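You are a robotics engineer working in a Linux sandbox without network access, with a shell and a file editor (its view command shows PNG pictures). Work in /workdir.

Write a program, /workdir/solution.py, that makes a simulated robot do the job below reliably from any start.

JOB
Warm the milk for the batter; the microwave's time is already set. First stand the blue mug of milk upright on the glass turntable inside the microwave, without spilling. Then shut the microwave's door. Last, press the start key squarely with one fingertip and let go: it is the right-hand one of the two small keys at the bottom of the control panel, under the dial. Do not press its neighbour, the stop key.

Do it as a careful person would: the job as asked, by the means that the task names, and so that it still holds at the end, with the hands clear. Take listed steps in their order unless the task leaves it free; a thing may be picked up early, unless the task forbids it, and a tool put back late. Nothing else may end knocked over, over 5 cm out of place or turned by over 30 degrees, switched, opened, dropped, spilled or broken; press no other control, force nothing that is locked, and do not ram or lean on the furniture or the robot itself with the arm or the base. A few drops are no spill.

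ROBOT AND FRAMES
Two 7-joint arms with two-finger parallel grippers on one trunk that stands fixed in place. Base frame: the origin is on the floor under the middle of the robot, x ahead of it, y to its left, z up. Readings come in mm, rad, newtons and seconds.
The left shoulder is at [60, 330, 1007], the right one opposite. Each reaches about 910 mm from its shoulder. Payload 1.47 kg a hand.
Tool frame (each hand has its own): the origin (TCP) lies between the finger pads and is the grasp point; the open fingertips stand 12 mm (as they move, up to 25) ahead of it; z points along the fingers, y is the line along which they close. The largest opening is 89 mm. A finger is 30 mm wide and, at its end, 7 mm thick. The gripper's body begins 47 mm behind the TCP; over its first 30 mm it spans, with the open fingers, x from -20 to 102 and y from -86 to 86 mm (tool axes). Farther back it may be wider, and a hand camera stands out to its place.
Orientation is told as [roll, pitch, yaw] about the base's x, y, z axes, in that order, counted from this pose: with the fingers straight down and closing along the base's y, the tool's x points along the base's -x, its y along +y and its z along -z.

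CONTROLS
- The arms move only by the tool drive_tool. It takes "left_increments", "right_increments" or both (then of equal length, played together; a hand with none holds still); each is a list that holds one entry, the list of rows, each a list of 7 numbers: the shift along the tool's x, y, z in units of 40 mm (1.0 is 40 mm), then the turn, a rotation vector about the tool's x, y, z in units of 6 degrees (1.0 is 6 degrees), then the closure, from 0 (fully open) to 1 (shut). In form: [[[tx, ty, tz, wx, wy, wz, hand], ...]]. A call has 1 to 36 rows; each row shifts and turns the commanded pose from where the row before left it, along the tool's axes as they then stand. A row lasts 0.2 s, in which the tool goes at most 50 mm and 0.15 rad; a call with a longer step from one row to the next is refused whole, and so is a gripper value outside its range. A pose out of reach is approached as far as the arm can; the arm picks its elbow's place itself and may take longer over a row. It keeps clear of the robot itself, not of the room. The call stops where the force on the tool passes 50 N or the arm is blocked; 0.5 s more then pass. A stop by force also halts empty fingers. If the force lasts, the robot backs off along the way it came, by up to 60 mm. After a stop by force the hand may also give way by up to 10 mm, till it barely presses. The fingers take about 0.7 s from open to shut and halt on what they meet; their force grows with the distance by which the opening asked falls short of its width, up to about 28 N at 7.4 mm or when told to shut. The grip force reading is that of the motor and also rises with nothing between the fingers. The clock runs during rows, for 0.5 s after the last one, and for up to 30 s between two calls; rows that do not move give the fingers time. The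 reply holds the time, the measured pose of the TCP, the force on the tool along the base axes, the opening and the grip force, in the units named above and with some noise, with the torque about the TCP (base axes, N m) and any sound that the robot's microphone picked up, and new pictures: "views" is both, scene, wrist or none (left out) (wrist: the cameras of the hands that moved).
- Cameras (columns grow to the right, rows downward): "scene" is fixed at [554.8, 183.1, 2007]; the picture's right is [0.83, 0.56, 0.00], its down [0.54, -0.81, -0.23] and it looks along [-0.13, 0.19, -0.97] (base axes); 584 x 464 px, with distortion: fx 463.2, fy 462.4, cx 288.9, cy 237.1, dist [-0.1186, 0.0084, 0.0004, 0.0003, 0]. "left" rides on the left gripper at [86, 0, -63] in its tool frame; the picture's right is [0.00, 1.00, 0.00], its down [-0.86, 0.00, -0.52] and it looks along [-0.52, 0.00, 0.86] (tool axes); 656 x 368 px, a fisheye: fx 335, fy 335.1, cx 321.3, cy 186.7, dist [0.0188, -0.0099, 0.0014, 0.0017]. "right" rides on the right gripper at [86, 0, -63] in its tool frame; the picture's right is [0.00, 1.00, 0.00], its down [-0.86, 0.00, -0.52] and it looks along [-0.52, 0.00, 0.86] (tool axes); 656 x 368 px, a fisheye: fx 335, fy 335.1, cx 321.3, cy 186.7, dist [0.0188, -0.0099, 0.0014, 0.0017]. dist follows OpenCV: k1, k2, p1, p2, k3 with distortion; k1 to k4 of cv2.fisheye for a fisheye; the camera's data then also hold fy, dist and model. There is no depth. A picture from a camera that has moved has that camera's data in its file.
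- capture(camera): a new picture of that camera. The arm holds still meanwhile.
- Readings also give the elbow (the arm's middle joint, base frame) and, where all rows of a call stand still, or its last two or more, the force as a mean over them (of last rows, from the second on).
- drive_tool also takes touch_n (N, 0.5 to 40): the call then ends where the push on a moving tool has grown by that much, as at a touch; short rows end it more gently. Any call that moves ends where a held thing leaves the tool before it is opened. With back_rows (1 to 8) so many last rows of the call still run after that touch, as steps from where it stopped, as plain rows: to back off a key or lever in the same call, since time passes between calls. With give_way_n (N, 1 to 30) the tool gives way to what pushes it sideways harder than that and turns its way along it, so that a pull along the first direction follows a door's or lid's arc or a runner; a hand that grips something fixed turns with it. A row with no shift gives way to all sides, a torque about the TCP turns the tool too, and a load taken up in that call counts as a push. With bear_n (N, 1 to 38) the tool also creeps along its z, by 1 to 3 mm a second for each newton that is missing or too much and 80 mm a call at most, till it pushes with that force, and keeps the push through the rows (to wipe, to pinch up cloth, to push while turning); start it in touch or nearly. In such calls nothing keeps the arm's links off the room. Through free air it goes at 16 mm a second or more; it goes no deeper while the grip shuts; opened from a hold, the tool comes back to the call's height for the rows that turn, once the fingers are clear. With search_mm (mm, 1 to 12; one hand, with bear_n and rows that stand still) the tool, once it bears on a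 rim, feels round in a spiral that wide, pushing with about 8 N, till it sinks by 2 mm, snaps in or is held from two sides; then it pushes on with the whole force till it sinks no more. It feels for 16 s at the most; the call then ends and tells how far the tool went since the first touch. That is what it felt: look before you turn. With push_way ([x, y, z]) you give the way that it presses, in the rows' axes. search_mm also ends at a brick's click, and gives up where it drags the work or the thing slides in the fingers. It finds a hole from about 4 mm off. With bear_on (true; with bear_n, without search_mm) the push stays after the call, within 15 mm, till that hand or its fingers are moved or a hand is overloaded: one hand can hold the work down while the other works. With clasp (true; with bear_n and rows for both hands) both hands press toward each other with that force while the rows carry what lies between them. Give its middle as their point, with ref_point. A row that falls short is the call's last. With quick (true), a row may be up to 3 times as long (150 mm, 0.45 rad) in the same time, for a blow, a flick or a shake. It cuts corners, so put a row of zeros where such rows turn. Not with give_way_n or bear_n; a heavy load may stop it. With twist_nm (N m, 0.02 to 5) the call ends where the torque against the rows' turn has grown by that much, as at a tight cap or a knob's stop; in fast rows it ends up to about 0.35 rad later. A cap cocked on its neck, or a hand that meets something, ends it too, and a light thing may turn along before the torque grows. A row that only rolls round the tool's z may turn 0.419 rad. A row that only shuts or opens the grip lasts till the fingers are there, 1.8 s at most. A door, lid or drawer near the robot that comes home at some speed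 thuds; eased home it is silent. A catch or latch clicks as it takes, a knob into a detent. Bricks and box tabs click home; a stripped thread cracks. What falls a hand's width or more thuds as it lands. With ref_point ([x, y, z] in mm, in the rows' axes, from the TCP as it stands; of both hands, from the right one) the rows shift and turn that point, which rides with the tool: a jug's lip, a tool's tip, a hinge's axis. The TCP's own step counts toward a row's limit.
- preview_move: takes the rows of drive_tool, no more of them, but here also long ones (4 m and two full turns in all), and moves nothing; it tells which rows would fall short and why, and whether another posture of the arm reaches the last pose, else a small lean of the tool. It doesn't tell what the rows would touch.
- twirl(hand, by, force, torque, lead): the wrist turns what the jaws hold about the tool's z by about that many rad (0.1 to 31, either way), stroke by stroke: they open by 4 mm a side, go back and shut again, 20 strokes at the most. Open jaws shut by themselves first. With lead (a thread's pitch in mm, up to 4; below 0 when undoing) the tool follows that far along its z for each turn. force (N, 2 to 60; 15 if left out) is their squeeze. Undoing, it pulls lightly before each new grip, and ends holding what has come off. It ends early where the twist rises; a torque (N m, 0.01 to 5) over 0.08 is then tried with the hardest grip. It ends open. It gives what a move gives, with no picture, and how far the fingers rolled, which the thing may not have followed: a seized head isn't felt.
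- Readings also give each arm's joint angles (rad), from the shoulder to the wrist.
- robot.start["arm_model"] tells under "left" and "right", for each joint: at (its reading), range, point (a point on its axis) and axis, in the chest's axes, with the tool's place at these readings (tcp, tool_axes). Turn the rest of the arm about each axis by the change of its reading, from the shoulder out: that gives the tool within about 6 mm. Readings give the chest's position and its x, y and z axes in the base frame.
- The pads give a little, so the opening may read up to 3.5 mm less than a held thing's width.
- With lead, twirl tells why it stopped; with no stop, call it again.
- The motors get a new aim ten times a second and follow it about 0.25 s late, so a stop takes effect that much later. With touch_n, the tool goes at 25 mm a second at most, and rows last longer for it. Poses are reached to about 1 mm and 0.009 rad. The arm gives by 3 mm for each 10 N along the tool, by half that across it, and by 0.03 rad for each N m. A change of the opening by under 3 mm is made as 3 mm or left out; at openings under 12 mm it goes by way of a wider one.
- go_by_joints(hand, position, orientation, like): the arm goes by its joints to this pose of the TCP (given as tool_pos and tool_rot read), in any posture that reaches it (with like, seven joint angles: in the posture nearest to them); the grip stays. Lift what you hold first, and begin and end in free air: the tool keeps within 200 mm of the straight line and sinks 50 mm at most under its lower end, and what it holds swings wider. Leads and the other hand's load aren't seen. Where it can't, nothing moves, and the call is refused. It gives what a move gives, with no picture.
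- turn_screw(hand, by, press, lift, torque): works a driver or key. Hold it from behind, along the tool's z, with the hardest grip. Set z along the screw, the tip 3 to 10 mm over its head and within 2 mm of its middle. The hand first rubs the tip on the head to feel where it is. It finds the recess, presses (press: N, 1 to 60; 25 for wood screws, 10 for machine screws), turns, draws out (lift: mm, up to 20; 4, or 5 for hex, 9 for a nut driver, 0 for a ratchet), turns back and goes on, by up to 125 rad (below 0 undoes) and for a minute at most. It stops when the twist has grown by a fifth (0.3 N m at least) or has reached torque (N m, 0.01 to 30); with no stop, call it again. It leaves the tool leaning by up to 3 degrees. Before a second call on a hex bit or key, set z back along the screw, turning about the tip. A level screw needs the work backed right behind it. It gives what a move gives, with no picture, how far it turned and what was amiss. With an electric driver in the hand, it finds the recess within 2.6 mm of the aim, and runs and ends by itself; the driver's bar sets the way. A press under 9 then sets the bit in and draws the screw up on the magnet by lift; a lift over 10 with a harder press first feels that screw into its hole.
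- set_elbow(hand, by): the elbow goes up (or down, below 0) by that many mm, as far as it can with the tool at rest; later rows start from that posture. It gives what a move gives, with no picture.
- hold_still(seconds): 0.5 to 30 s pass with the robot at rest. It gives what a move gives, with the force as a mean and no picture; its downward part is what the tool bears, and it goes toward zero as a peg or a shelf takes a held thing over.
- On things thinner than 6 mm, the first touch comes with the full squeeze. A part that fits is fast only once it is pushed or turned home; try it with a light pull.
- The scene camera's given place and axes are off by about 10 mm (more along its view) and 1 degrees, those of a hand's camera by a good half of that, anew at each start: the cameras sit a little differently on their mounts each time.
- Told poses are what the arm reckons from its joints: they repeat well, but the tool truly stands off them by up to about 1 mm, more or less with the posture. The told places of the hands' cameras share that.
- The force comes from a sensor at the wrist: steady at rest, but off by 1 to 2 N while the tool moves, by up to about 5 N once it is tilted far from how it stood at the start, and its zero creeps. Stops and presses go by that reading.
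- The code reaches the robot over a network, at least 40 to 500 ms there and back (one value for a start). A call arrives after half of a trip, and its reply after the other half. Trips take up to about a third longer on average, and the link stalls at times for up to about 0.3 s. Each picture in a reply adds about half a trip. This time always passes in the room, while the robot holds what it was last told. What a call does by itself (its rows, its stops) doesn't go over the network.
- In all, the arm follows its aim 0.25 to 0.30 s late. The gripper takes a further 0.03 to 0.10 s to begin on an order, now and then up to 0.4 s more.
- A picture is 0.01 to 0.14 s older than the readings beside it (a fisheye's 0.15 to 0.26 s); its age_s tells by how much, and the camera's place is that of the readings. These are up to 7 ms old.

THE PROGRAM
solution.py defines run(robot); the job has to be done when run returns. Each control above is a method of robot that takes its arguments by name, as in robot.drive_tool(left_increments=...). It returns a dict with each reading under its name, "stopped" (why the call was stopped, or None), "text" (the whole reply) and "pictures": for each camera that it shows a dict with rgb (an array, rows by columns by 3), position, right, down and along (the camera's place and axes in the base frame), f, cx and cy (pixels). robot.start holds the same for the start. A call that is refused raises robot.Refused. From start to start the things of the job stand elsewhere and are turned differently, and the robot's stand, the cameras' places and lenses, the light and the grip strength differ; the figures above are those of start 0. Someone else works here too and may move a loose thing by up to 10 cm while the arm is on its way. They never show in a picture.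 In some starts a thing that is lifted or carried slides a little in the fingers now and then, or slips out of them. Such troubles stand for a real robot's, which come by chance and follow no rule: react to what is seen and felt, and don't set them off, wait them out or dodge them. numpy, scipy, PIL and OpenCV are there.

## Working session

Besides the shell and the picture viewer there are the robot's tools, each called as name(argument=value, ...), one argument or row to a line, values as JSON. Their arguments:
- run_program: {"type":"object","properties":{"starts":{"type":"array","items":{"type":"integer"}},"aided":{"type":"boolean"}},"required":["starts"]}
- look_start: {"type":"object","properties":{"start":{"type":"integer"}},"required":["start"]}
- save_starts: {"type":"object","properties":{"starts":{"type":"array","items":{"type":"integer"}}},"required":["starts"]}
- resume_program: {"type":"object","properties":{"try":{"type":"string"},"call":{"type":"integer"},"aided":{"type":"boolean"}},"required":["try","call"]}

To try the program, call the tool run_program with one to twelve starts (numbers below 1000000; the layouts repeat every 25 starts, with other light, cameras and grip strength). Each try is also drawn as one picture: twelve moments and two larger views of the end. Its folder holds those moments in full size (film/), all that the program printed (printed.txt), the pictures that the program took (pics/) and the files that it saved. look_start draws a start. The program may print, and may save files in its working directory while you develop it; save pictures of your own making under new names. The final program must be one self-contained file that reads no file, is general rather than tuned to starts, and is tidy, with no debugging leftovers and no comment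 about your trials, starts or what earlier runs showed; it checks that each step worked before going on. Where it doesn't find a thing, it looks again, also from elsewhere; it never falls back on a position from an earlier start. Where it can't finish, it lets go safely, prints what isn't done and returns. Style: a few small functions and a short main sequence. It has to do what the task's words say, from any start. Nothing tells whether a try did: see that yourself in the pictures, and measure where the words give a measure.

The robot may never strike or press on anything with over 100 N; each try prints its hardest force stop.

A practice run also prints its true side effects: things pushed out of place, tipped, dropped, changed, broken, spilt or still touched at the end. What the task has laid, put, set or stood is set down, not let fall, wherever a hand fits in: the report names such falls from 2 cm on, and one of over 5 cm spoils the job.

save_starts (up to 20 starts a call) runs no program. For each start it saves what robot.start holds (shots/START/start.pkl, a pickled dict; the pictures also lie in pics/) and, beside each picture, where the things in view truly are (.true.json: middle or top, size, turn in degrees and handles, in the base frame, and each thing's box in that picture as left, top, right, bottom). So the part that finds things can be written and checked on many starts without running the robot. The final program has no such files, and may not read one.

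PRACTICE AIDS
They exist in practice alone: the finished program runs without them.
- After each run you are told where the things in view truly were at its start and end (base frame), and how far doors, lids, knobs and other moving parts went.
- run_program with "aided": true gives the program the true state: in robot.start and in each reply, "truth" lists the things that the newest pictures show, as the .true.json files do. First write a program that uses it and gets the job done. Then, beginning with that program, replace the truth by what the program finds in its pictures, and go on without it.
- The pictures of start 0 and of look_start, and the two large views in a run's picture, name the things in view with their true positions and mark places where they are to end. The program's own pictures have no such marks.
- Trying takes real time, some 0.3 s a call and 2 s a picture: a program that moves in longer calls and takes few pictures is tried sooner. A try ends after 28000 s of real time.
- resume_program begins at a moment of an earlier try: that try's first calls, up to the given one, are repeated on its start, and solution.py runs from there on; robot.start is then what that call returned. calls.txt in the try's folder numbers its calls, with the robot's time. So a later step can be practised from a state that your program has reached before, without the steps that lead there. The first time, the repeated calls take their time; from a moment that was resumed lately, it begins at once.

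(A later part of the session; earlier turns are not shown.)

```bash
cd /workdir && ls -la . src dev runs && cat src/10_model.py
```

```text
.:
total 72
drwxr-xr-x  8 agent agent  4096 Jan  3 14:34 .
drwxr-xr-x 22 root  root   4096 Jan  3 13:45 ..
drwxr-xr-x  2 agent agent  4096 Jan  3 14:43 dev
drwxr-xr-x  2 agent agent  4096 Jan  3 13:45 pics
drwxr-xr-x  6 agent agent  4096 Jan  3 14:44 runs
drwxr-xr-x 27 agent agent  4096 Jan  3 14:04 shots
-rw-r--r--  1 agent agent 37134 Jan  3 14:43 solution.py
drwxr-xr-x  2 agent agent  4096 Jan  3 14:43 src
drwxr-xr-x  3 agent agent  4096 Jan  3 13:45 start0

dev:
total 15652
drwxr-xr-x 2 agent agent    4096 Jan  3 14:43 .
drwxr-xr-x 8 agent agent    4096 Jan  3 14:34 ..
-rw-r--r-- 1 agent agent    4895 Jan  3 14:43 aided1.py
-rw-r--r-- 1 agent agent    3528 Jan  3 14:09 base0.py
-rwxr-xr-x 1 agent agent     161 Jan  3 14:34 build.sh
-rw-r--r-- 1 agent agent     929 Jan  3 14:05 common.py
-rw-r--r-- 1 agent agent    2143 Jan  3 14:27 dims.pkl
-rw-r--r-- 1 agent agent    5992 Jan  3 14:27 fitdims.py
-rw-r--r-- 1 agent agent    1298 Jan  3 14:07 kin0.py
-rw-r--r-- 1 agent agent 3596263 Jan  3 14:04 m0.png
-rw-r--r-- 1 agent agent 2649596 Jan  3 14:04 m18.png
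-rw-r--r-- 1 agent agent 3561085 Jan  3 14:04 m9.png
-rw-r--r-- 1 agent agent     622 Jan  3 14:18 mont.py
-rw-r--r-- 1 agent agent    1158 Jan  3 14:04 montage.py
-rw-r--r-- 1 agent agent    2642 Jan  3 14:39 o1.txt
-rw-r--r-- 1 agent agent    2911 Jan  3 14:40 o2.txt
-rw-r--r-- 1 agent agent    1720 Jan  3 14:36 offline.py
-rw-r--r-- 1 agent agent   32239 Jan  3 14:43 sol.py
-rw-r--r-- 1 agent agent    1338 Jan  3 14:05 t1.py
-rw-r--r-- 1 agent agent    1501 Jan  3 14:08 t2.py
-rw-r--r-- 1 agent agent    1351 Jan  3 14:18 t3.py
-rw-r--r-- 1 agent agent     835 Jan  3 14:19 t4.py
-rw-r--r-- 1 agent agent    1042 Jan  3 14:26 t5.py
-rw-r--r-- 1 agent agent    2683 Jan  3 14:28 t6.py
-rw-r--r-- 1 agent agent     411 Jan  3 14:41 t7.py
-rw-r--r-- 1 agent agent 3723226 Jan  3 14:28 z.png
-rw-r--r-- 1 agent agent  536305 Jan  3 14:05 za.png
-rw-r--r-- 1 agent agent  670101 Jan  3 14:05 zb.png
-rw-r--r-- 1 agent agent  663017 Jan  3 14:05 zc.png
-rw-r--r-- 1 agent agent  494543 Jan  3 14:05 zd.png

runs:
total 24
drwxr-xr-x 6 agent agent 4096 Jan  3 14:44 .
drwxr-xr-x 8 agent agent 4096 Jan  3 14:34 ..
drwxr-xr-x 3 agent agent 4096 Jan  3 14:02 002_start1
drwxr-xr-x 4 agent agent 4096 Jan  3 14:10 004_start23
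drwxr-xr-x 4 agent agent 4096 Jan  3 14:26 005_start23
drwxr-xr-x 4 agent agent 4096 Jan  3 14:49 006_start0

src:
total 44
drwxr-xr-x 2 agent agent  4096 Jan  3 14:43 .
drwxr-xr-x 8 agent agent  4096 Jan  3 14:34 ..
-rw-r--r-- 1 agent agent 11586 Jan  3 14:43 10_model.py
-rw-r--r-- 1 agent agent 15878 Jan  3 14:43 20_plan.py
-rw-r--r-- 1 agent agent  4775 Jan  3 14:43 40_rig.py
"""Stand the mug of milk on the microwave's turntable, shut the door and press the start key.

The microwave, its door and the mug are found by matching solid models to the pictures. Each step
draws many possible tool paths, follows them with a model of either arm and runs the roomiest one.

Lengths are in mm, angles in rad, poses are 4 x 4 matrices. The oven's frame has its origin on the
floor under the door's hinge, x into the oven and y to the left.
"""
from dataclasses import dataclass

import cv2
import numpy as np
from scipy.ndimage import map_coordinates
from scipy.optimize import least_squares
from scipy.spatial.transform import Rotation

RNG = np.random.default_rng(0)
rad = np.radians


class Failed(Exception):
    """A step could not be done."""


# ---------------------------------------------------------------- poses and solids

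def shift(x=0.0, y=0.0, z=0.0):
    offset = np.stack(np.broadcast_arrays(x, y, z), -1)
    pose = np.tile(np.eye(4), offset.shape[:-1] + (1, 1))
    pose[..., :3, 3] = offset
    return pose


def turn(axis, angle):
    i, j = {"x": (1, 2), "y": (2, 0), "z": (0, 1)}[axis]
    pose = np.tile(np.eye(4), np.shape(angle) + (1, 1))
    pose[..., i, i] = pose[..., j, j] = np.cos(angle)
    pose[..., j, i], pose[..., i, j] = np.sin(angle), -np.sin(angle)
    return pose


def upright(x, y, z, yaw):
    return shift(x, y, z) @ turn("z", yaw)


def yaw_of(pose):
    return np.arctan2(pose[..., 1, 0], pose[..., 0, 0])


def wrap(angle):
    return (angle + np.pi) % (2 * np.pi) - np.pi


def apply(pose, points):
    return points @ np.swapaxes(pose[..., :3, :3], -1, -2) + pose[..., None, :3, 3]


def tool_pose(position, heading, pitch, roll=0.0):
    """The tool along a heading, pitched down and rolled; with no roll its camera is on top."""
    level = turn("y", np.pi / 2) @ turn("z", np.pi)
    return upright(*position, heading) @ turn("y", pitch) @ level @ turn("z", roll)


def box(x, y, z):
    """A solid as a row: middle, half sizes, yaw and the radius that rounds it seen from above."""
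    spans = np.array([x, y, z], float)
    return [*spans.mean(1), *np.ptp(spans, axis=1) / 2, 0.0, 0.0]


def cylinder(x, y, z, radius):
    return [x, y, np.mean(z), 0.0, 0.0, np.ptp(z) / 2, 0.0, radius]


def placed(solids, pose):
    moved = np.tile(solids, pose.shape[:-2] + (1, 1))
    moved[..., :3] = apply(pose, solids[:, :3])
    moved[..., 6] += yaw_of(pose)[..., None]
    return moved


def joined(*groups):
    batch = np.broadcast_shapes(*(g.shape[:-2] for g in groups))
    return np.concatenate([np.broadcast_to(g, batch + g.shape[-2:]) for g in groups], -2)


def gaps(centres, radii, solids):
    """The gap between every ball and every solid, shaped (..., balls, solids)."""
    solids = np.moveaxis(solids.astype(np.float32)[..., None, :, :], -1, 0)
    x, y, z = np.moveaxis(centres.astype(np.float32)[..., None, :], -1, 0)
    x, y, cos, sin = x - solids[0], y - solids[1], np.cos(solids[6]), np.sin(solids[6])

    def corner(a, b):
        outside = np.sqrt(np.maximum(a, 0) ** 2 + np.maximum(b, 0) ** 2)
        return outside + np.minimum(np.maximum(a, b), 0)

    flat = corner(abs(cos * x + sin * y) - solids[3], abs(cos * y - sin * x) - solids[4])
    return corner(flat - solids[7], abs(z - solids[2]) - solids[5]) - radii[:, None]


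def ball_gaps(centres, radii, other_centres, other_radii):
    squares = ((centres ** 2).sum(-1)[..., None] + (other_centres ** 2).sum(-1)[..., None, :]
               - 2 * centres @ np.swapaxes(other_centres, -1, -2))
    return np.sqrt(np.maximum(squares, 0)) - radii[:, None] - other_radii


def balls(capsules):
    """Rows of x, y, z and radius that fill capsules given as (one end, other end, radius)."""
    rows = []
    for a, b, radius in capsules:
        count = int(np.ceil(np.linalg.norm(np.subtract(a, b)) / max(radius, 11))) + 1
        rows += [[*centre, radius] for centre in np.linspace(a, b, count)]
    return np.array(rows)


# ---------------------------------------------------------------- the kitchen and the mug

COUNTER_Z, COUNTER_EDGE = 910.0, -137.0
TURNTABLE = np.array([195.0, -195.0, 962.0])
START_KEY = np.array([-3.0, -453.5, 959.0])
DOOR_TOP, DOOR_WIDTH, DOOR_OPEN = 1196.0, 373.0, rad(100)
MUG_RADIUS, MUG_HEIGHT = 39.0, 95.0

PANEL = box((1, 385), (-486, -377), (924, 1198))
KITCHEN = np.array([
    PANEL,
    box((31, 385), (-377, -363), (924, 1198)),           # right wall of the cavity
    box((31, 385), (-27, 1), (924, 1198)),               # left wall
    box((31, 385), (-377, 1), (1172, 1198)),             # roof
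    box((31, 385), (-377, 1), (910, 950)),               # floor
    box((355, 385), (-377, 1), (924, 1198)),             # back
    cylinder(*TURNTABLE[:2], (950, TURNTABLE[2]), 151),
    box((-22, 1), (-452, -411), (1047, 1087)),           # dial
    box((-3, 1), (-470, -393), (950, 968)),              # keys
    box((COUNTER_EDGE, 500), (-2000, 20), (0, COUNTER_Z)),
    box((-180, 0), (-2000, 20), (0, 865)),               # handles of the cupboards
    box((-2000, 500), (295, 600), (0, 2500)),            # side wall
    box((440, 800), (-2000, 600), (0, 2500)),            # back wall
    box((13, 365), (-850, -595), (910, 950)),            # mixer: foot, bowl, head
    cylinder(118, -723, (950, 1101), 102),
    box((15, 420), (-800, -655), (1101, 1262)),
    box((80, 440), (-1150, -820), (910, 1200)),          # bowl's handle and paper towel
])
DOOR = np.array([
    box((0, 28), (-DOOR_WIDTH, 0), (925, DOOR_TOP)),
    box((-46, 0), (-357, -337), (960, 1162)),            # handle
])
MUG = np.array([
    cylinder(0, 0, (0, MUG_HEIGHT), MUG_RADIUS),
    box((MUG_RADIUS, 77), (-7, 7), (20, 87)),            # handle
])
MUG_BALLS = balls([((0, 0, 45), (0, 0, 60), MUG_RADIUS), ((66, 0, 45), (66, 0, 74), 11)])


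def door_pose(oven, angle):
    return oven @ turn("z", -np.asarray(angle))


# ---------------------------------------------------------------- the robot's body

SIDE = {"left": -1, "right": 1}
OTHER = {"left": "right", "right": "left"}
SHOULDER = {"left": shift(60, 330, 1007), "right": shift(60, -330, 1007)}
JOINT_OFFSETS = [shift(), shift(), shift(0, 0, 293), shift(52.5), shift(-77.5, 0, 342.5),
                 shift(), shift(-76, 0, 97)]
FLANGE_TO_TOOL = upright(0, 0, 149.8, np.pi)
CAMERA_MOUNT = shift(86, 0, -63) @ turn("y", rad(-31.2))      # looks along its z, x is up
JOINT_LOW = np.array([-2.85, -1.85, -2.85, 0.6, -2.85, -1.57, -2.85])
JOINT_HIGH = np.array([2.85, 1.85, 2.85, 3.07, 2.85, 2.5, 2.85])
OPEN_GAP, FINGER_THICKNESS = 89.0, 7.5
TRUNK = np.array([
    box((-145, 165), (-475, 475), (600, 742)),           # platform
    cylinder(-100, 0, (742, 1400), 40),                  # mast
    box((-170, 70), (-125, 125), (1370, 1600)),          # head
])
LINK_BALLS = [balls(capsules) for capsules in (          # of the right arm; the left one mirrors it
    [((0, 0, -180), (0, 0, 0), 45), ((0, 30, 0), (0, 60, 0), 44)],
    [((0, 68, 40), (0, 68, 125), 41), ((0, 34, 128), (0, 0, 130), 44), ((0, 0, 170), (0, 0, 170), 42)],
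    [((0, 0, -90), (52, 40, 0), 44), ((52, 5, 0), (52, -65, 0), 42)],
    [((-26, -70, 23), (-77, -66, 68), 40), ((-77, -33, 69), (-77, 0, 70), 42),
     ((-77, 0, 110), (-77, 0, 190), 42)],
    [((0, -15, -120), (0, -58, -65), 34), ((0, -56, -30), (0, -54, 0), 37), ((0, -18, 0), (0, 20, 0), 40)],
    [((-38, 6, 0), (-76, 0, 0), 41), ((-76, 0, 35), (-76, 0, 75), 40)],
)]
LINK_OF_BALL = np.concatenate([[link] * len(rows) for link, rows in enumerate(LINK_BALLS)])
LINK_RADII = np.concatenate(LINK_BALLS)[:, 3]


def fingertip_reach(gap):
    return 25 - 13 * (gap / OPEN_GAP) ** 2


def finger_balls(gap):
    y, tip = (gap + FINGER_THICKNESS) / 2, fingertip_reach(gap)
    return balls([((x, side * y, tip - 4), (x, side * y, tip - 34), 4)
                  for side in (1, -1) for x in (-11, 0, 11)])


def palm_balls(gap):
    """The hand without its fingers: knuckles, body, camera on its stalk and the box opposite."""
    y, tip = gap / 2, fingertip_reach(gap)
    capsules = [((0, -32, -67), (0, 32, -67), 20), ((0, -24, -95), (0, 24, -95), 29),
                ((0, -16, -132), (0, 16, -132), 38), ((88, 0, -68), (88, 0, -68), 21),
                ((70, 0, -85), (40, 0, -112), 9)]
    for side in (1, -1):
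        capsules += [((0, side * (y + 11), tip - 46), (0, side * (y + 30), tip - 73), 12),
                     ((0, side * (y / 2 + 12), tip - 58), (0, side * (y / 2 + 12), tip - 58), 10),
                     ((-44, side * 10, -97), (-44, side * 10, -123), 16)]
    return balls(capsules)


def hand_balls(gap):
    return np.vstack([finger_balls(gap), palm_balls(gap)])


def link_poses(hand, q):
    """The poses of the seven links and the tool, shaped (..., 8, 4, 4)."""
    pose, poses = SHOULDER[hand], []
    for i, offset in enumerate(JOINT_OFFSETS):
        joint = turn("y", q[..., i]) if i % 2 else turn("z", SIDE[hand] * q[..., i])
        pose = pose @ offset @ joint
        poses.append(pose)
    return np.stack(poses + [pose @ FLANGE_TO_TOOL], -3)


def tool_at(hand, q):
    return link_poses(hand, q)[..., 7, :, :]


def link_centres(hand, poses):
    return np.concatenate([apply(poses[..., link, :, :], rows[:, :3] * [1, SIDE[hand], 1])
                           for link, rows in enumerate(LINK_BALLS)], -2)


def arm_balls(hand, q, gap=OPEN_GAP):
    """The centres and radii of the balls that fill an arm with its hand."""
    poses, rows = link_poses(hand, q), hand_balls(gap)
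    centres = np.concatenate([link_centres(hand, poses), apply(poses[..., 7, :, :], rows[:, :3])], -2)
    return centres, np.r_[LINK_RADII, rows[:, 3]]


def step_toward(hand, q, goal):
    """One least-motion step of the joints toward a tool pose, and how far off the tool was."""
    lever = 300.0
    poses = link_poses(hand, q)
    tool = poses[:, 7]
    axes = np.stack([poses[:, i, :3, 1] if i % 2 else SIDE[hand] * poses[:, i, :3, 2]
                     for i in range(7)], 1)
    arms = (tool[:, None, :3, 3] - poses[:, :7, :3, 3]) / lever
    rates = np.concatenate([np.cross(axes, arms), axes], 2)
    twist = Rotation.from_matrix(goal[:, :3, :3] @ np.swapaxes(tool[:, :3, :3], 1, 2)).as_rotvec()
    error = np.hstack([(goal[:, :3, 3] - tool[:, :3, 3]) / lever, twist])
    damped = np.swapaxes(rates, 1, 2) @ rates + 1e-4 * np.eye(6)
    step = (rates @ np.linalg.solve(damped, error[..., None]))[..., 0]
    step /= np.maximum(1, abs(step).max(1, keepdims=True) / 0.4)
    return q + step, np.linalg.norm(error, axis=1) * lever


def follow(hand, q, paths):
    """Joint angles along tool paths (paths, steps, 4, 4) and the numbers of those that work."""
    alive, track = np.arange(len(q)), np.zeros(paths.shape[:2] + (7,))
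    for i in range(paths.shape[1]):
        before = q
        for _ in range(3):
            q, miss = step_toward(hand, q, paths[alive, i])
        inside = ((q > JOINT_LOW) & (q < JOINT_HIGH)).all(1)
        works = inside & (miss < 2) & (abs(q - before).max(1) < 0.3)
        alive, q = alive[works], q[works]
        track[alive, i] = q
        if not len(alive):
            break
    return track[alive], alive


def postures(hand, goals, near):
    """For each tool pose a posture that tries to reach it, from a random guess or from near."""
    q = RNG.uniform(JOINT_LOW * [0.6, 0.6, 0.6, 1, 1, 1, 1], JOINT_HIGH * [0.6, 0.6, 0.6, 1, 1, 1, 1],
                    (len(goals), 7))
    q[::3] = near + RNG.normal(0, 0.2, q[::3].shape)
    for _ in range(22):
        q = step_toward(hand, np.clip(q, JOINT_LOW + 0.05, JOINT_HIGH - 0.05), goals)[0]
    return q
```

```bash
cd /workdir && cat src/20_plan.py src/40_rig.py
```

```text
# ---------------------------------------------------------------- planning

LIFT = 12.0            # how high the mug is carried over what lies under it
STAND_OFF = 90.0       # how far before the mug a grasp begins
KEY_STAND_OFF = 25.0


@dataclass
class World:
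    """What is known of the room and of the arms' postures."""
    oven: np.ndarray
    door: float
    mug: np.ndarray
    q: dict
    rest: dict
    fixtures: np.ndarray

    def solids(self):
        """All that stands still: the kitchen (the control panel first), the trunk, the camera."""
        return joined(placed(KITCHEN, self.oven), self.fixtures)

    def all_solids(self):
        mug = [] if self.mug is None else [placed(MUG, self.mug)]
        return joined(self.solids(), placed(DOOR, door_pose(self.oven, self.door)), *mug)


@dataclass
class Options:
    """Tool paths (paths, steps, 4, 4) to choose from, with what a choice has to mind."""
    paths: np.ndarray
    costs: np.ndarray
    gap: float
    movers: np.ndarray     # the door and the mug at each step, as (paths, steps, solids, 8)
    touched: list          # those of the movers that the fingers are meant to touch


@dataclass
class Plan:
    hand: str
    start: np.ndarray
    path: np.ndarray
    index: int
    cost: float


def crowding(gap, least, scale):
    """A cost that grows as a gap narrows and is infinite under the least one."""
    return np.where(gap < least, np.inf, np.exp(-(np.maximum(gap, least) - least) / scale))


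def arm_room(hand, q, gap, solids, other_q):
    """The narrowest gap of an arm's links to the solids, and of the arm to the robot itself."""
    centres, radii = arm_balls(hand, q, gap)
    links, moving = slice(0, len(LINK_RADII)), np.flatnonzero(LINK_OF_BALL > 0)
    rank = np.r_[LINK_OF_BALL, np.full(len(radii) - len(LINK_RADII), 7)]
    room = gaps(centres[..., links, :], radii[links], solids)
    room = np.minimum(room[..., moving, :].min((-1, -2)), room.min((-1, -2)) + 10)
    bulky = radii > 10
    centres, radii, rank = centres[..., bulky, :], radii[bulky], rank[bulky]
    others = arm_balls(OTHER[hand], other_q)
    to_other = ball_gaps(centres, radii, others[0][others[1] > 10], others[1][others[1] > 10])
    to_self = ball_gaps(centres, radii, centres, radii)[..., rank[:, None] - rank >= 3]
    return room, np.minimum(to_other.min((-1, -2)) - 25, to_self.min(-1) + 10)


def hand_cost(world, options, index):
    """How crowded the hand is along one of the paths."""
    path, fingers, palm = options.paths[index], finger_balls(options.gap), palm_balls(options.gap)
    solids = joined(options.movers[index], world.solids())
    finger_room = gaps(apply(path, fingers[:, :3]), fingers[:, 3], solids).min((0, 1))
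    finger_room[options.touched] = np.inf
    palm_room = gaps(apply(path, palm[:, :3]), palm[:, 3], solids).min((0, 1))
    return crowding(np.minimum(finger_room, palm_room), 4, 6).sum()


def arm_cost(world, hand, track, options, index):
    """How crowded and how near its joints' limits the arm is along one of the paths."""
    solids = joined(options.movers[index], world.solids())
    room, self_room = arm_room(hand, track, options.gap, solids, world.rest[OTHER[hand]])
    leeway = np.minimum(track - JOINT_LOW, JOINT_HIGH - track).min()
    return (2 * crowding(room.min(), 12, 15) + crowding(self_room.min(), 20, 15)
            + 2 * np.exp(-leeway / 0.13))


def choose(world, options, hands=("left", "right"), tries=2500, shortlist=150):
    """The best of the options with the hand and the posture to begin it in, or None."""
    costs = np.array([cost + hand_cost(world, options, i) if np.isfinite(cost) else cost
                      for i, cost in enumerate(options.costs)])
    best = None
    for hand in hands:
        wrists = apply(options.paths, np.array([[0, 0, -247.0]]))[..., 0, :]
        reach = np.linalg.norm(wrists - SHOULDER[hand][:3, 3], axis=-1).max(1)
        usable = np.flatnonzero(np.isfinite(costs) & (reach < 720))
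        if not len(usable):
            continue
        picks = np.resize(usable, tries)
        starts = postures(hand, options.paths[picks, 0], world.q[hand])
        tracks, alive = follow(hand, starts, options.paths[picks])
        picks = picks[alive]
        travel = 0.06 * np.linalg.norm(tracks[:, 0] - world.q[hand], axis=1)
        lower_bounds = costs[picks] + travel
        checked = 0
        for k in np.argsort(lower_bounds):
            if best and (lower_bounds[k] > best.cost or checked > shortlist):
                break
            cost = lower_bounds[k] + arm_cost(world, hand, tracks[k], options, picks[k])
            checked += np.isfinite(cost)
            if cost < (best.cost if best else np.inf):
                best = Plan(hand, tracks[k, 0], options.paths[picks[k]], picks[k], cost)
    return best


def through(waypoints, steps):
    """Rows of numbers that pass through the waypoints, in so many steps from each to the next."""
    points = [np.stack(np.broadcast_arrays(*point), -1) for point in waypoints]
    points = np.broadcast_arrays(*points)
    legs = [np.linspace(a, b, n + 1)[1:] for a, b, n in zip(points, points[1:], steps)]
    return np.moveaxis(np.concatenate([points[0][None]] + legs), 0, -2)


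# A carry passes these marks: its first pose, the grasp, the hover over the goal, the release.
APPROACH_STEPS, CARRY_STEPS, LEAVE_STEPS = [3], [1, 2, 14, 3, 8, 1], [3, 7]
GRASP = sum(APPROACH_STEPS)
RELEASE = GRASP + sum(CARRY_STEPS)


def grip_pose(way):
    """The tool over the foot of the mug, with x along the tool's heading."""
    return tool_pose((-way["back"], 0, MUG_HEIGHT - way["depth"]), 0, way["pitch"], way["roll"])


def draw_grasps(world, count, highest_pitch):
    """Random grasps round the mug's body in which the hand misses the handle and the room."""
    draw = lambda low, high: RNG.uniform(low, high, 12 * count)
    pitch = np.minimum(draw(rad(2), highest_pitch), np.pi / 2)
    steep = pitch > rad(65)
    way = dict(pitch=pitch, roll=np.pi * steep * (draw(0, 1) < 0.5), back=draw(0, 6) * np.cos(pitch),
               depth=np.where(pitch < rad(25), draw(28, 42), draw(18, 28)),
               heading=rad(draw(-90, 90)) * np.where(steep, 2, 1))
    tools = upright(*world.mug[:3, 3], yaw_of(world.oven) + way["heading"]) @ grip_pose(way)
    rows = hand_balls(OPEN_GAP)
    room = np.concatenate([gaps(apply(some, rows[:, :3]), rows[:, 3], world.all_solids()).min((1, 2))
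                           for some in np.array_split(tools, 12)])
    return {name: values[room > 4][:count] for name, values in way.items()}


def draw_insertions(world, count):
    """Ways to take the mug with a near level hand and stand it on the turntable."""
    way = draw_grasps(world, count, rad(24))
    draw = lambda low, high: RNG.uniform(low, high, len(way["pitch"]))
    short, aside = 75 * draw(0, 1) ** 2, draw(-15, 15)
    return dict(way, last_heading=rad(draw(-30, 35)), lane=draw(-98, -65), slant=draw(-50, 30),
                x=TURNTABLE[0] - short, y=TURNTABLE[1] + aside, z=TURNTABLE[2] + 0 * short,
                cost=(np.hypot(short, aside) / 45) ** 2)


def draw_regrasps(world, count):
    """Ways to set the mug down nearer to the oven's mouth, its handle turned toward the oven."""
    way = draw_grasps(world, count, rad(105))
    draw = lambda low, high: RNG.uniform(low, high, len(way["pitch"]))
    mug = np.linalg.inv(world.oven) @ world.mug
    swing = wrap(rad(draw(-40, 40)) - yaw_of(mug)) * np.minimum(draw(0.2, 1.6), 1)
    y = np.where(draw(0, 1) < 0.5, draw(-300, -170), mug[1, 3] + draw(0, 1) * (-240 - mug[1, 3]))
    askew = np.maximum(abs(wrap(yaw_of(mug) + swing)) - rad(20), 0)
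    return dict(way, last_heading=way["heading"] + swing, lane=draw(-98, -65), slant=0 * y,
                x=draw(-90, -50), y=y, z=COUNTER_Z + 0 * y, cost=(askew / rad(35)) ** 2 + abs(y + 230) / 150)


def carry_options(world, way):
    """The tool's paths for such ways: approach, carry the mug low along the counter, leave."""
    mug = np.linalg.inv(world.oven) @ world.mug
    (x, y, z), first, last = mug[:3, 3], way["heading"], way["last_heading"]
    goal_x, goal_y, goal_z, lane = way["x"], way["y"], way["z"], way["lane"]
    front_y, inside = goal_y + way["slant"], goal_z > COUNTER_Z
    front_x = np.where(inside, lane, goal_x)
    spots = through([
        (x, y, z, first, STAND_OFF), (x, y, z, first, 0), (x, y, z + LIFT, first, 0),
        (lane, y, z + LIFT, first, 0), (lane, front_y, COUNTER_Z + LIFT, last, 0),
        (front_x, front_y, goal_z + LIFT, last, 0), (goal_x, goal_y, goal_z + LIFT, last, 0),
        (goal_x, goal_y, goal_z, last, 0), (goal_x, goal_y, goal_z, last, STAND_OFF * (1 - 0.4 * inside)),
        (front_x + 60 * inside, front_y, goal_z + 10, last, STAND_OFF),
    ], APPROACH_STEPS + CARRY_STEPS + LEAVE_STEPS)
    foot = world.oven @ upright(*np.moveaxis(spots[..., :4], -1, 0))
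    paths = foot @ grip_pose(way)[:, None] @ shift(z=-spots[..., 4])
    mugs = foot @ turn("z", yaw_of(mug) - first)[:, None]
    mugs[:, RELEASE:] = mugs[:, RELEASE, None]
    door = placed(DOOR, door_pose(world.oven, world.door))
    carried = apply(mugs[:, GRASP + 2:RELEASE], MUG_BALLS[:, :3])
    room = np.array([gaps(centres, MUG_BALLS[:, 3], joined(world.solids(), door)).min()
                     for centres in carried])
    costs = way["cost"] + crowding(room, 5, 5)
    return Options(paths, costs, OPEN_GAP, joined(placed(MUG, mugs), door), [0])


def door_options(world, last_angle, count):
    """Ways to swing the door to an angle with the shut fingers on its outer face."""
    draw = lambda low, high: RNG.uniform(low, high, count)
    first_angle = world.door
    if last_angle > 0:
        radius, height = draw(170, 320), draw(1160, 1176)
        pitch, roll = rad(draw(10, 90)), rad(90) * RNG.integers(-2, 3, count)
        first = rad(draw(-150, 120))
        last = first + draw(0, 1) * (first_angle - last_angle)
    else:
        radius, height = draw(250, 305), draw(1100, 1176)
        pitch, roll = rad(draw(0, 35)), rad(90) * RNG.integers(-1, 2, count)
        last = rad(draw(-35, 30))
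        first = last - draw(0, 1) * first_angle
    spots = through([(first_angle, first, 50), (first_angle, first, 0), (last_angle, last, 0),
                     (last_angle, last, 55)], [2, 20, 2])
    angle, heading, away = np.moveaxis(spots, -1, 0)
    tools = tool_pose((0, -radius[:, None], height[:, None]), heading + angle, pitch[:, None], roll[:, None])
    tools = tools @ shift(z=-fingertip_reach(0))
    fingers = finger_balls(0)
    centres = apply(tools, fingers[:, :3])
    foremost = np.where(centres[..., 2] < DOOR_TOP, centres[..., 0] + fingers[:, 3], -np.inf).max(-1)
    doors = door_pose(world.oven, angle)
    paths = doors @ shift(-foremost - away) @ tools
    costs = (320 - radius) / 300
    return Options(paths, costs, 0.0, joined(placed(DOOR, doors), placed(MUG, world.mug)), [0])


def key_options(world, count):
    """Ways to meet the start key head on with one finger of the open hand.

    The hand is rolled, so that it clears the counter and its other finger passes beside the oven.
    """
    draw = lambda low, high: RNG.uniform(low, high, count)
    leaning = draw(0, 1)
    heading, pitch = rad(draw(-14, 14)) * leaning, rad(draw(0, 16)) * leaning
    turned = tool_pose((0, 0, 0), heading, pitch, rad(draw(-50, -22)))
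    tip = np.array([(x, -y - OPEN_GAP / 2, fingertip_reach(OPEN_GAP))
                    for x in (-11, 11) for y in (1, FINGER_THICKNESS - 1)])
    corners = apply(turned, tip)
    weights = np.exp(corners[..., :1] - corners[..., :1].max(1, keepdims=True))
    contact = (corners * weights).sum(1) / weights.sum(1)
    contact[:, 0] = corners[..., 0].max(1)
    paths = (world.oven @ shift(-np.linspace(KEY_STAND_OFF, 0, 4))
             @ (shift(*(START_KEY - contact).T) @ turned)[:, None])
    movers = placed(DOOR, door_pose(world.oven, np.zeros(paths.shape[:2])))
    panel, keys = len(DOOR), len(DOOR) + 8
    return Options(paths, (heading ** 2 + pitch ** 2) / rad(7) ** 2, OPEN_GAP, movers, [panel, keys])


def view_options(world, target, distance, elevation, count, heading=0.0):
    """Poses from which a hand's camera sees a point of the oven's frame, near the view asked for."""
    off = RNG.normal(0, 1, (3, count))
    distance = distance * np.exp(0.17 * off[0])
    heading, elevation = heading + rad(22) * off[1], elevation + rad(10) * off[2]
    eye = tool_pose(target, heading, elevation) @ shift(z=-distance) @ turn("y", rad(-6))
    paths = (world.oven @ eye @ np.linalg.inv(CAMERA_MOUNT))[:, None]
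    rows = hand_balls(OPEN_GAP)
    room = gaps(apply(paths[:, 0], rows[:, :3]), rows[:, 3], world.all_solids()).min((1, 2))
    sight = apply(world.oven @ eye, np.linspace((0, 0, 0), (0, 0, 0.8), 20) * distance[:, None, None])
    sight_room = gaps(sight, np.zeros(20), world.all_solids()).min((1, 2))
    costs = (off ** 2).sum(0) / 3 + crowding(room, 45, 20) + crowding(sight_room, 15, 30)
    movers = world.all_solids()[len(world.solids()):]
    return Options(paths, costs, OPEN_GAP, np.tile(movers, (count, 1, 1, 1)), [])


def rest_posture(world, hand):
    """A posture with the arm folded up and back, out of the other arm's and the door's way."""
    q = np.tile([0.0, -0.9, 0.0, 1.7, 0.0, -0.5, 0.0], (105, 1))
    q[:, 0], q[:, 6] = np.linspace(-2.6, 2.6, len(q)), np.clip(world.q[hand][6], -1.2, 1.2)
    centres, radii = arm_balls(hand, q)
    room = gaps(centres, radii, world.all_solids()).min((1, 2))
    swings = placed(DOOR, door_pose(world.oven, np.linspace(0, world.door, 40))).reshape(-1, 8)
    swing_room = gaps(centres, radii, swings).min((1, 2))
    return q[np.argmax(np.minimum(room, 70) + 5 * np.minimum(swing_room, 60) - 4 * abs(q[:, 0] + 0.3))]


def free_room(world, hand, q, gap):
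    """The narrowest gap round an arm that moves freely, for each posture."""
    solids, rows = world.all_solids(), hand_balls(gap)
    room, self_room = arm_room(hand, q, gap, solids, world.q[OTHER[hand]])
    hand_room = gaps(apply(tool_at(hand, q), rows[:, :3]), rows[:, 3], solids).min((-1, -2))
    return np.minimum(np.minimum(room, self_room), hand_room)


def find_route(world, hand, goal, gap, margin=35.0):
    """Postures from the present one to the goal with free straight ways between them, or None."""
    ends = np.array([world.q[hand], goal])
    end_room = free_room(world, hand, ends, gap) - 3

    def is_free(a, b):
        q = np.linspace(a, b, int(abs(b - a).max() / 0.04) + 2)
        from_ends = abs(q[:, None] - ends).max(2)
        needed = np.minimum((end_room + 40 * np.maximum(from_ends - 0.1, 0)).min(1), margin)
        return all((free_room(world, hand, q[k::4], gap) >= needed[k::4]).all() for k in (0, 2, 1, 3)
                   if k < len(q))

    trees, route = [[[ends[0]]], [[ends[1]]]], None
    for attempt in range(1500):
        grown, other = trees[attempt % 2], trees[1 - attempt % 2]
        nearest = lambda tree, q: min(tree, key=lambda branch: ((branch[-1] - q) ** 2).sum())
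        if attempt:
            aim = np.clip(ends[RNG.integers(2)] + RNG.normal(0, RNG.uniform(0.2, 1.5), 7),
                          JOINT_LOW, JOINT_HIGH)
            branch = nearest(grown, aim)
            new = branch[-1] + (aim - branch[-1]) / max(1, abs(aim - branch[-1]).max() / 0.7)
            if not is_free(branch[-1], new):
                continue
            grown.append(branch + [new])
        bridge = nearest(other, grown[-1][-1])
        if is_free(grown[-1][-1], bridge[-1]):
            route = (grown[-1] + bridge[::-1])[::-1 if attempt % 2 else 1]
            break
    if route is None:
        return None
    short, at = [route[0]], 0
    while at < len(route) - 1:
        at = next(k for k in range(len(route) - 1, at, -1) if k == at + 1 or is_free(route[at], route[k]))
        short.append(route[at])
    return short


# ---------------------------------------------------------------- moving

FINGERS_DOWN = np.diag([-1.0, 1.0, -1.0])


def rows_along(poses, step, closure):
    """Lists of drive_tool rows through the poses; each list starts and ends gently."""
    moves = np.linalg.inv(poses[:-1]) @ poses[1:]
    twists = Rotation.from_matrix(moves[:, :3, :3]).as_rotvec()
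    lengths = np.maximum(np.linalg.norm(moves[:, :3, 3], axis=1), 180 * np.linalg.norm(twists, axis=1))
    marks = np.r_[0, np.cumsum(lengths + 1e-6)]
    calls = int(np.ceil(marks[-1] / step / 32))
    count = int(np.ceil(marks[-1] / step / calls)) + 4
    speeds = np.minimum(np.minimum(np.arange(count), np.arange(count)[::-1]) + 1, 3)
    shares = np.r_[0, np.cumsum(speeds)] / speeds.sum()
    for call in range(calls):
        at = np.interp((call + shares) / calls * marks[-1], marks, np.arange(len(marks)))
        leg = np.minimum(at.astype(int), len(moves) - 1)
        part = (at - leg)[:, None]
        between = shift(*(moves[leg, :3, 3] * part).T)
        between[:, :3, :3] = Rotation.from_rotvec(twists[leg] * part).as_matrix()
        stops = poses[leg] @ between
        hops = np.linalg.inv(stops[:-1]) @ stops[1:]
        turns = Rotation.from_matrix(hops[:, :3, :3]).as_rotvec(degrees=True)
        yield np.c_[hops[:, :3, 3] / 40, turns / 6, np.full(count, closure)].tolist()


class Rig:
    """The robot with its latest readings."""

    def __init__(self, robot):
        self.robot, self.reading = robot, robot.start
        self.closure = {hand: 0.0 for hand in SIDE}
        self.q = {hand: np.array(robot.start[f"{hand}_joint angles"]) for hand in SIDE}

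    def note(self, reply):
        self.reading = reply
        self.q.update({hand: np.array(reply[f"{hand}_joint angles"]) for hand in SIDE})
        return reply

    def pose(self, hand):
        pose = shift(*self.reading[f"{hand}_tool_pos"])
        pose[:3, :3] = Rotation.from_euler("xyz", self.reading[f"{hand}_tool_rot"]).as_matrix() @ FINGERS_DOWN
        return pose

    def gap(self, hand):
        return self.reading[f"{hand}_finger_gap"]

    def picture(self, camera):
        return self.robot.capture(camera=camera)["pictures"][camera]

    def drive(self, hand, poses, step=14.0, **options):
        """Move the tool through the poses at so many mm a row; tell why it stopped early, or None."""
        poses = np.concatenate([self.pose(hand)[None], np.reshape(poses, (-1, 4, 4))])
        for rows in rows_along(poses, step, self.closure[hand]):
            reply = self.note(self.robot.drive_tool(**{f"{hand}_increments": [rows]}, **options))
            if reply["stopped"]:
                return reply["stopped"]
        return None

    def grip(self, hand, closure):
        if closure != self.closure[hand]:
            self.closure[hand] = closure
            self.note(self.robot.drive_tool(**{f"{hand}_increments": [[[0.0] * 6 + [closure]] * 4]}))

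    def hop(self, hand, q):
        """Go by the joints to a posture nearby; tell whether the arm took it."""
        pose = tool_at(hand, q)
        angles = Rotation.from_matrix(pose[:3, :3] @ FINGERS_DOWN).as_euler("xyz")
        try:
            reply = self.note(self.robot.go_by_joints(hand=hand, position=pose[:3, 3].tolist(),
                                                      orientation=angles.tolist(), like=q.tolist()))
        except self.robot.Refused:
            return False
        if reply["stopped"]:
            raise Failed(f"the {hand} arm met something ({reply['stopped']})")
        elbows = link_poses(hand, np.array([q, self.q[hand]]))[:, 3:6, :3, 3]
        return np.linalg.norm(elbows[0] - elbows[1], axis=1).max() < 45 and abs(q - self.q[hand]).max() < 1

    def travel(self, world, hand, goal):
        """Take an empty hand through free air to a posture; tell whether it got there."""
        for _ in range(4):
            route = find_route(world, hand, goal, self.gap(hand))
            if route is None:
                return False
            hops = [q for a, b in zip(route, route[1:])
                    for q in np.linspace(a, b, int(abs(b - a).max() / 0.6) + 2)[1:]]
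            if all(self.hop(hand, q) for q in hops):
                return True
        return False

    def rest(self, world, hand):
        if np.linalg.norm(self.pose(hand)[:3, 3] - tool_at(hand, world.rest[hand])[:3, 3]) > 30:
            if not self.travel(world, hand, world.rest[hand]):
                raise Failed(f"the {hand} arm found no way to its rest")

    def begin(self, world, plan, closure=0.0):
        """Rest the other arm and bring the plan's hand to its first pose."""
        self.rest(world, OTHER[plan.hand])
        self.grip(plan.hand, closure)
        return self.travel(world, plan.hand, plan.start)
```

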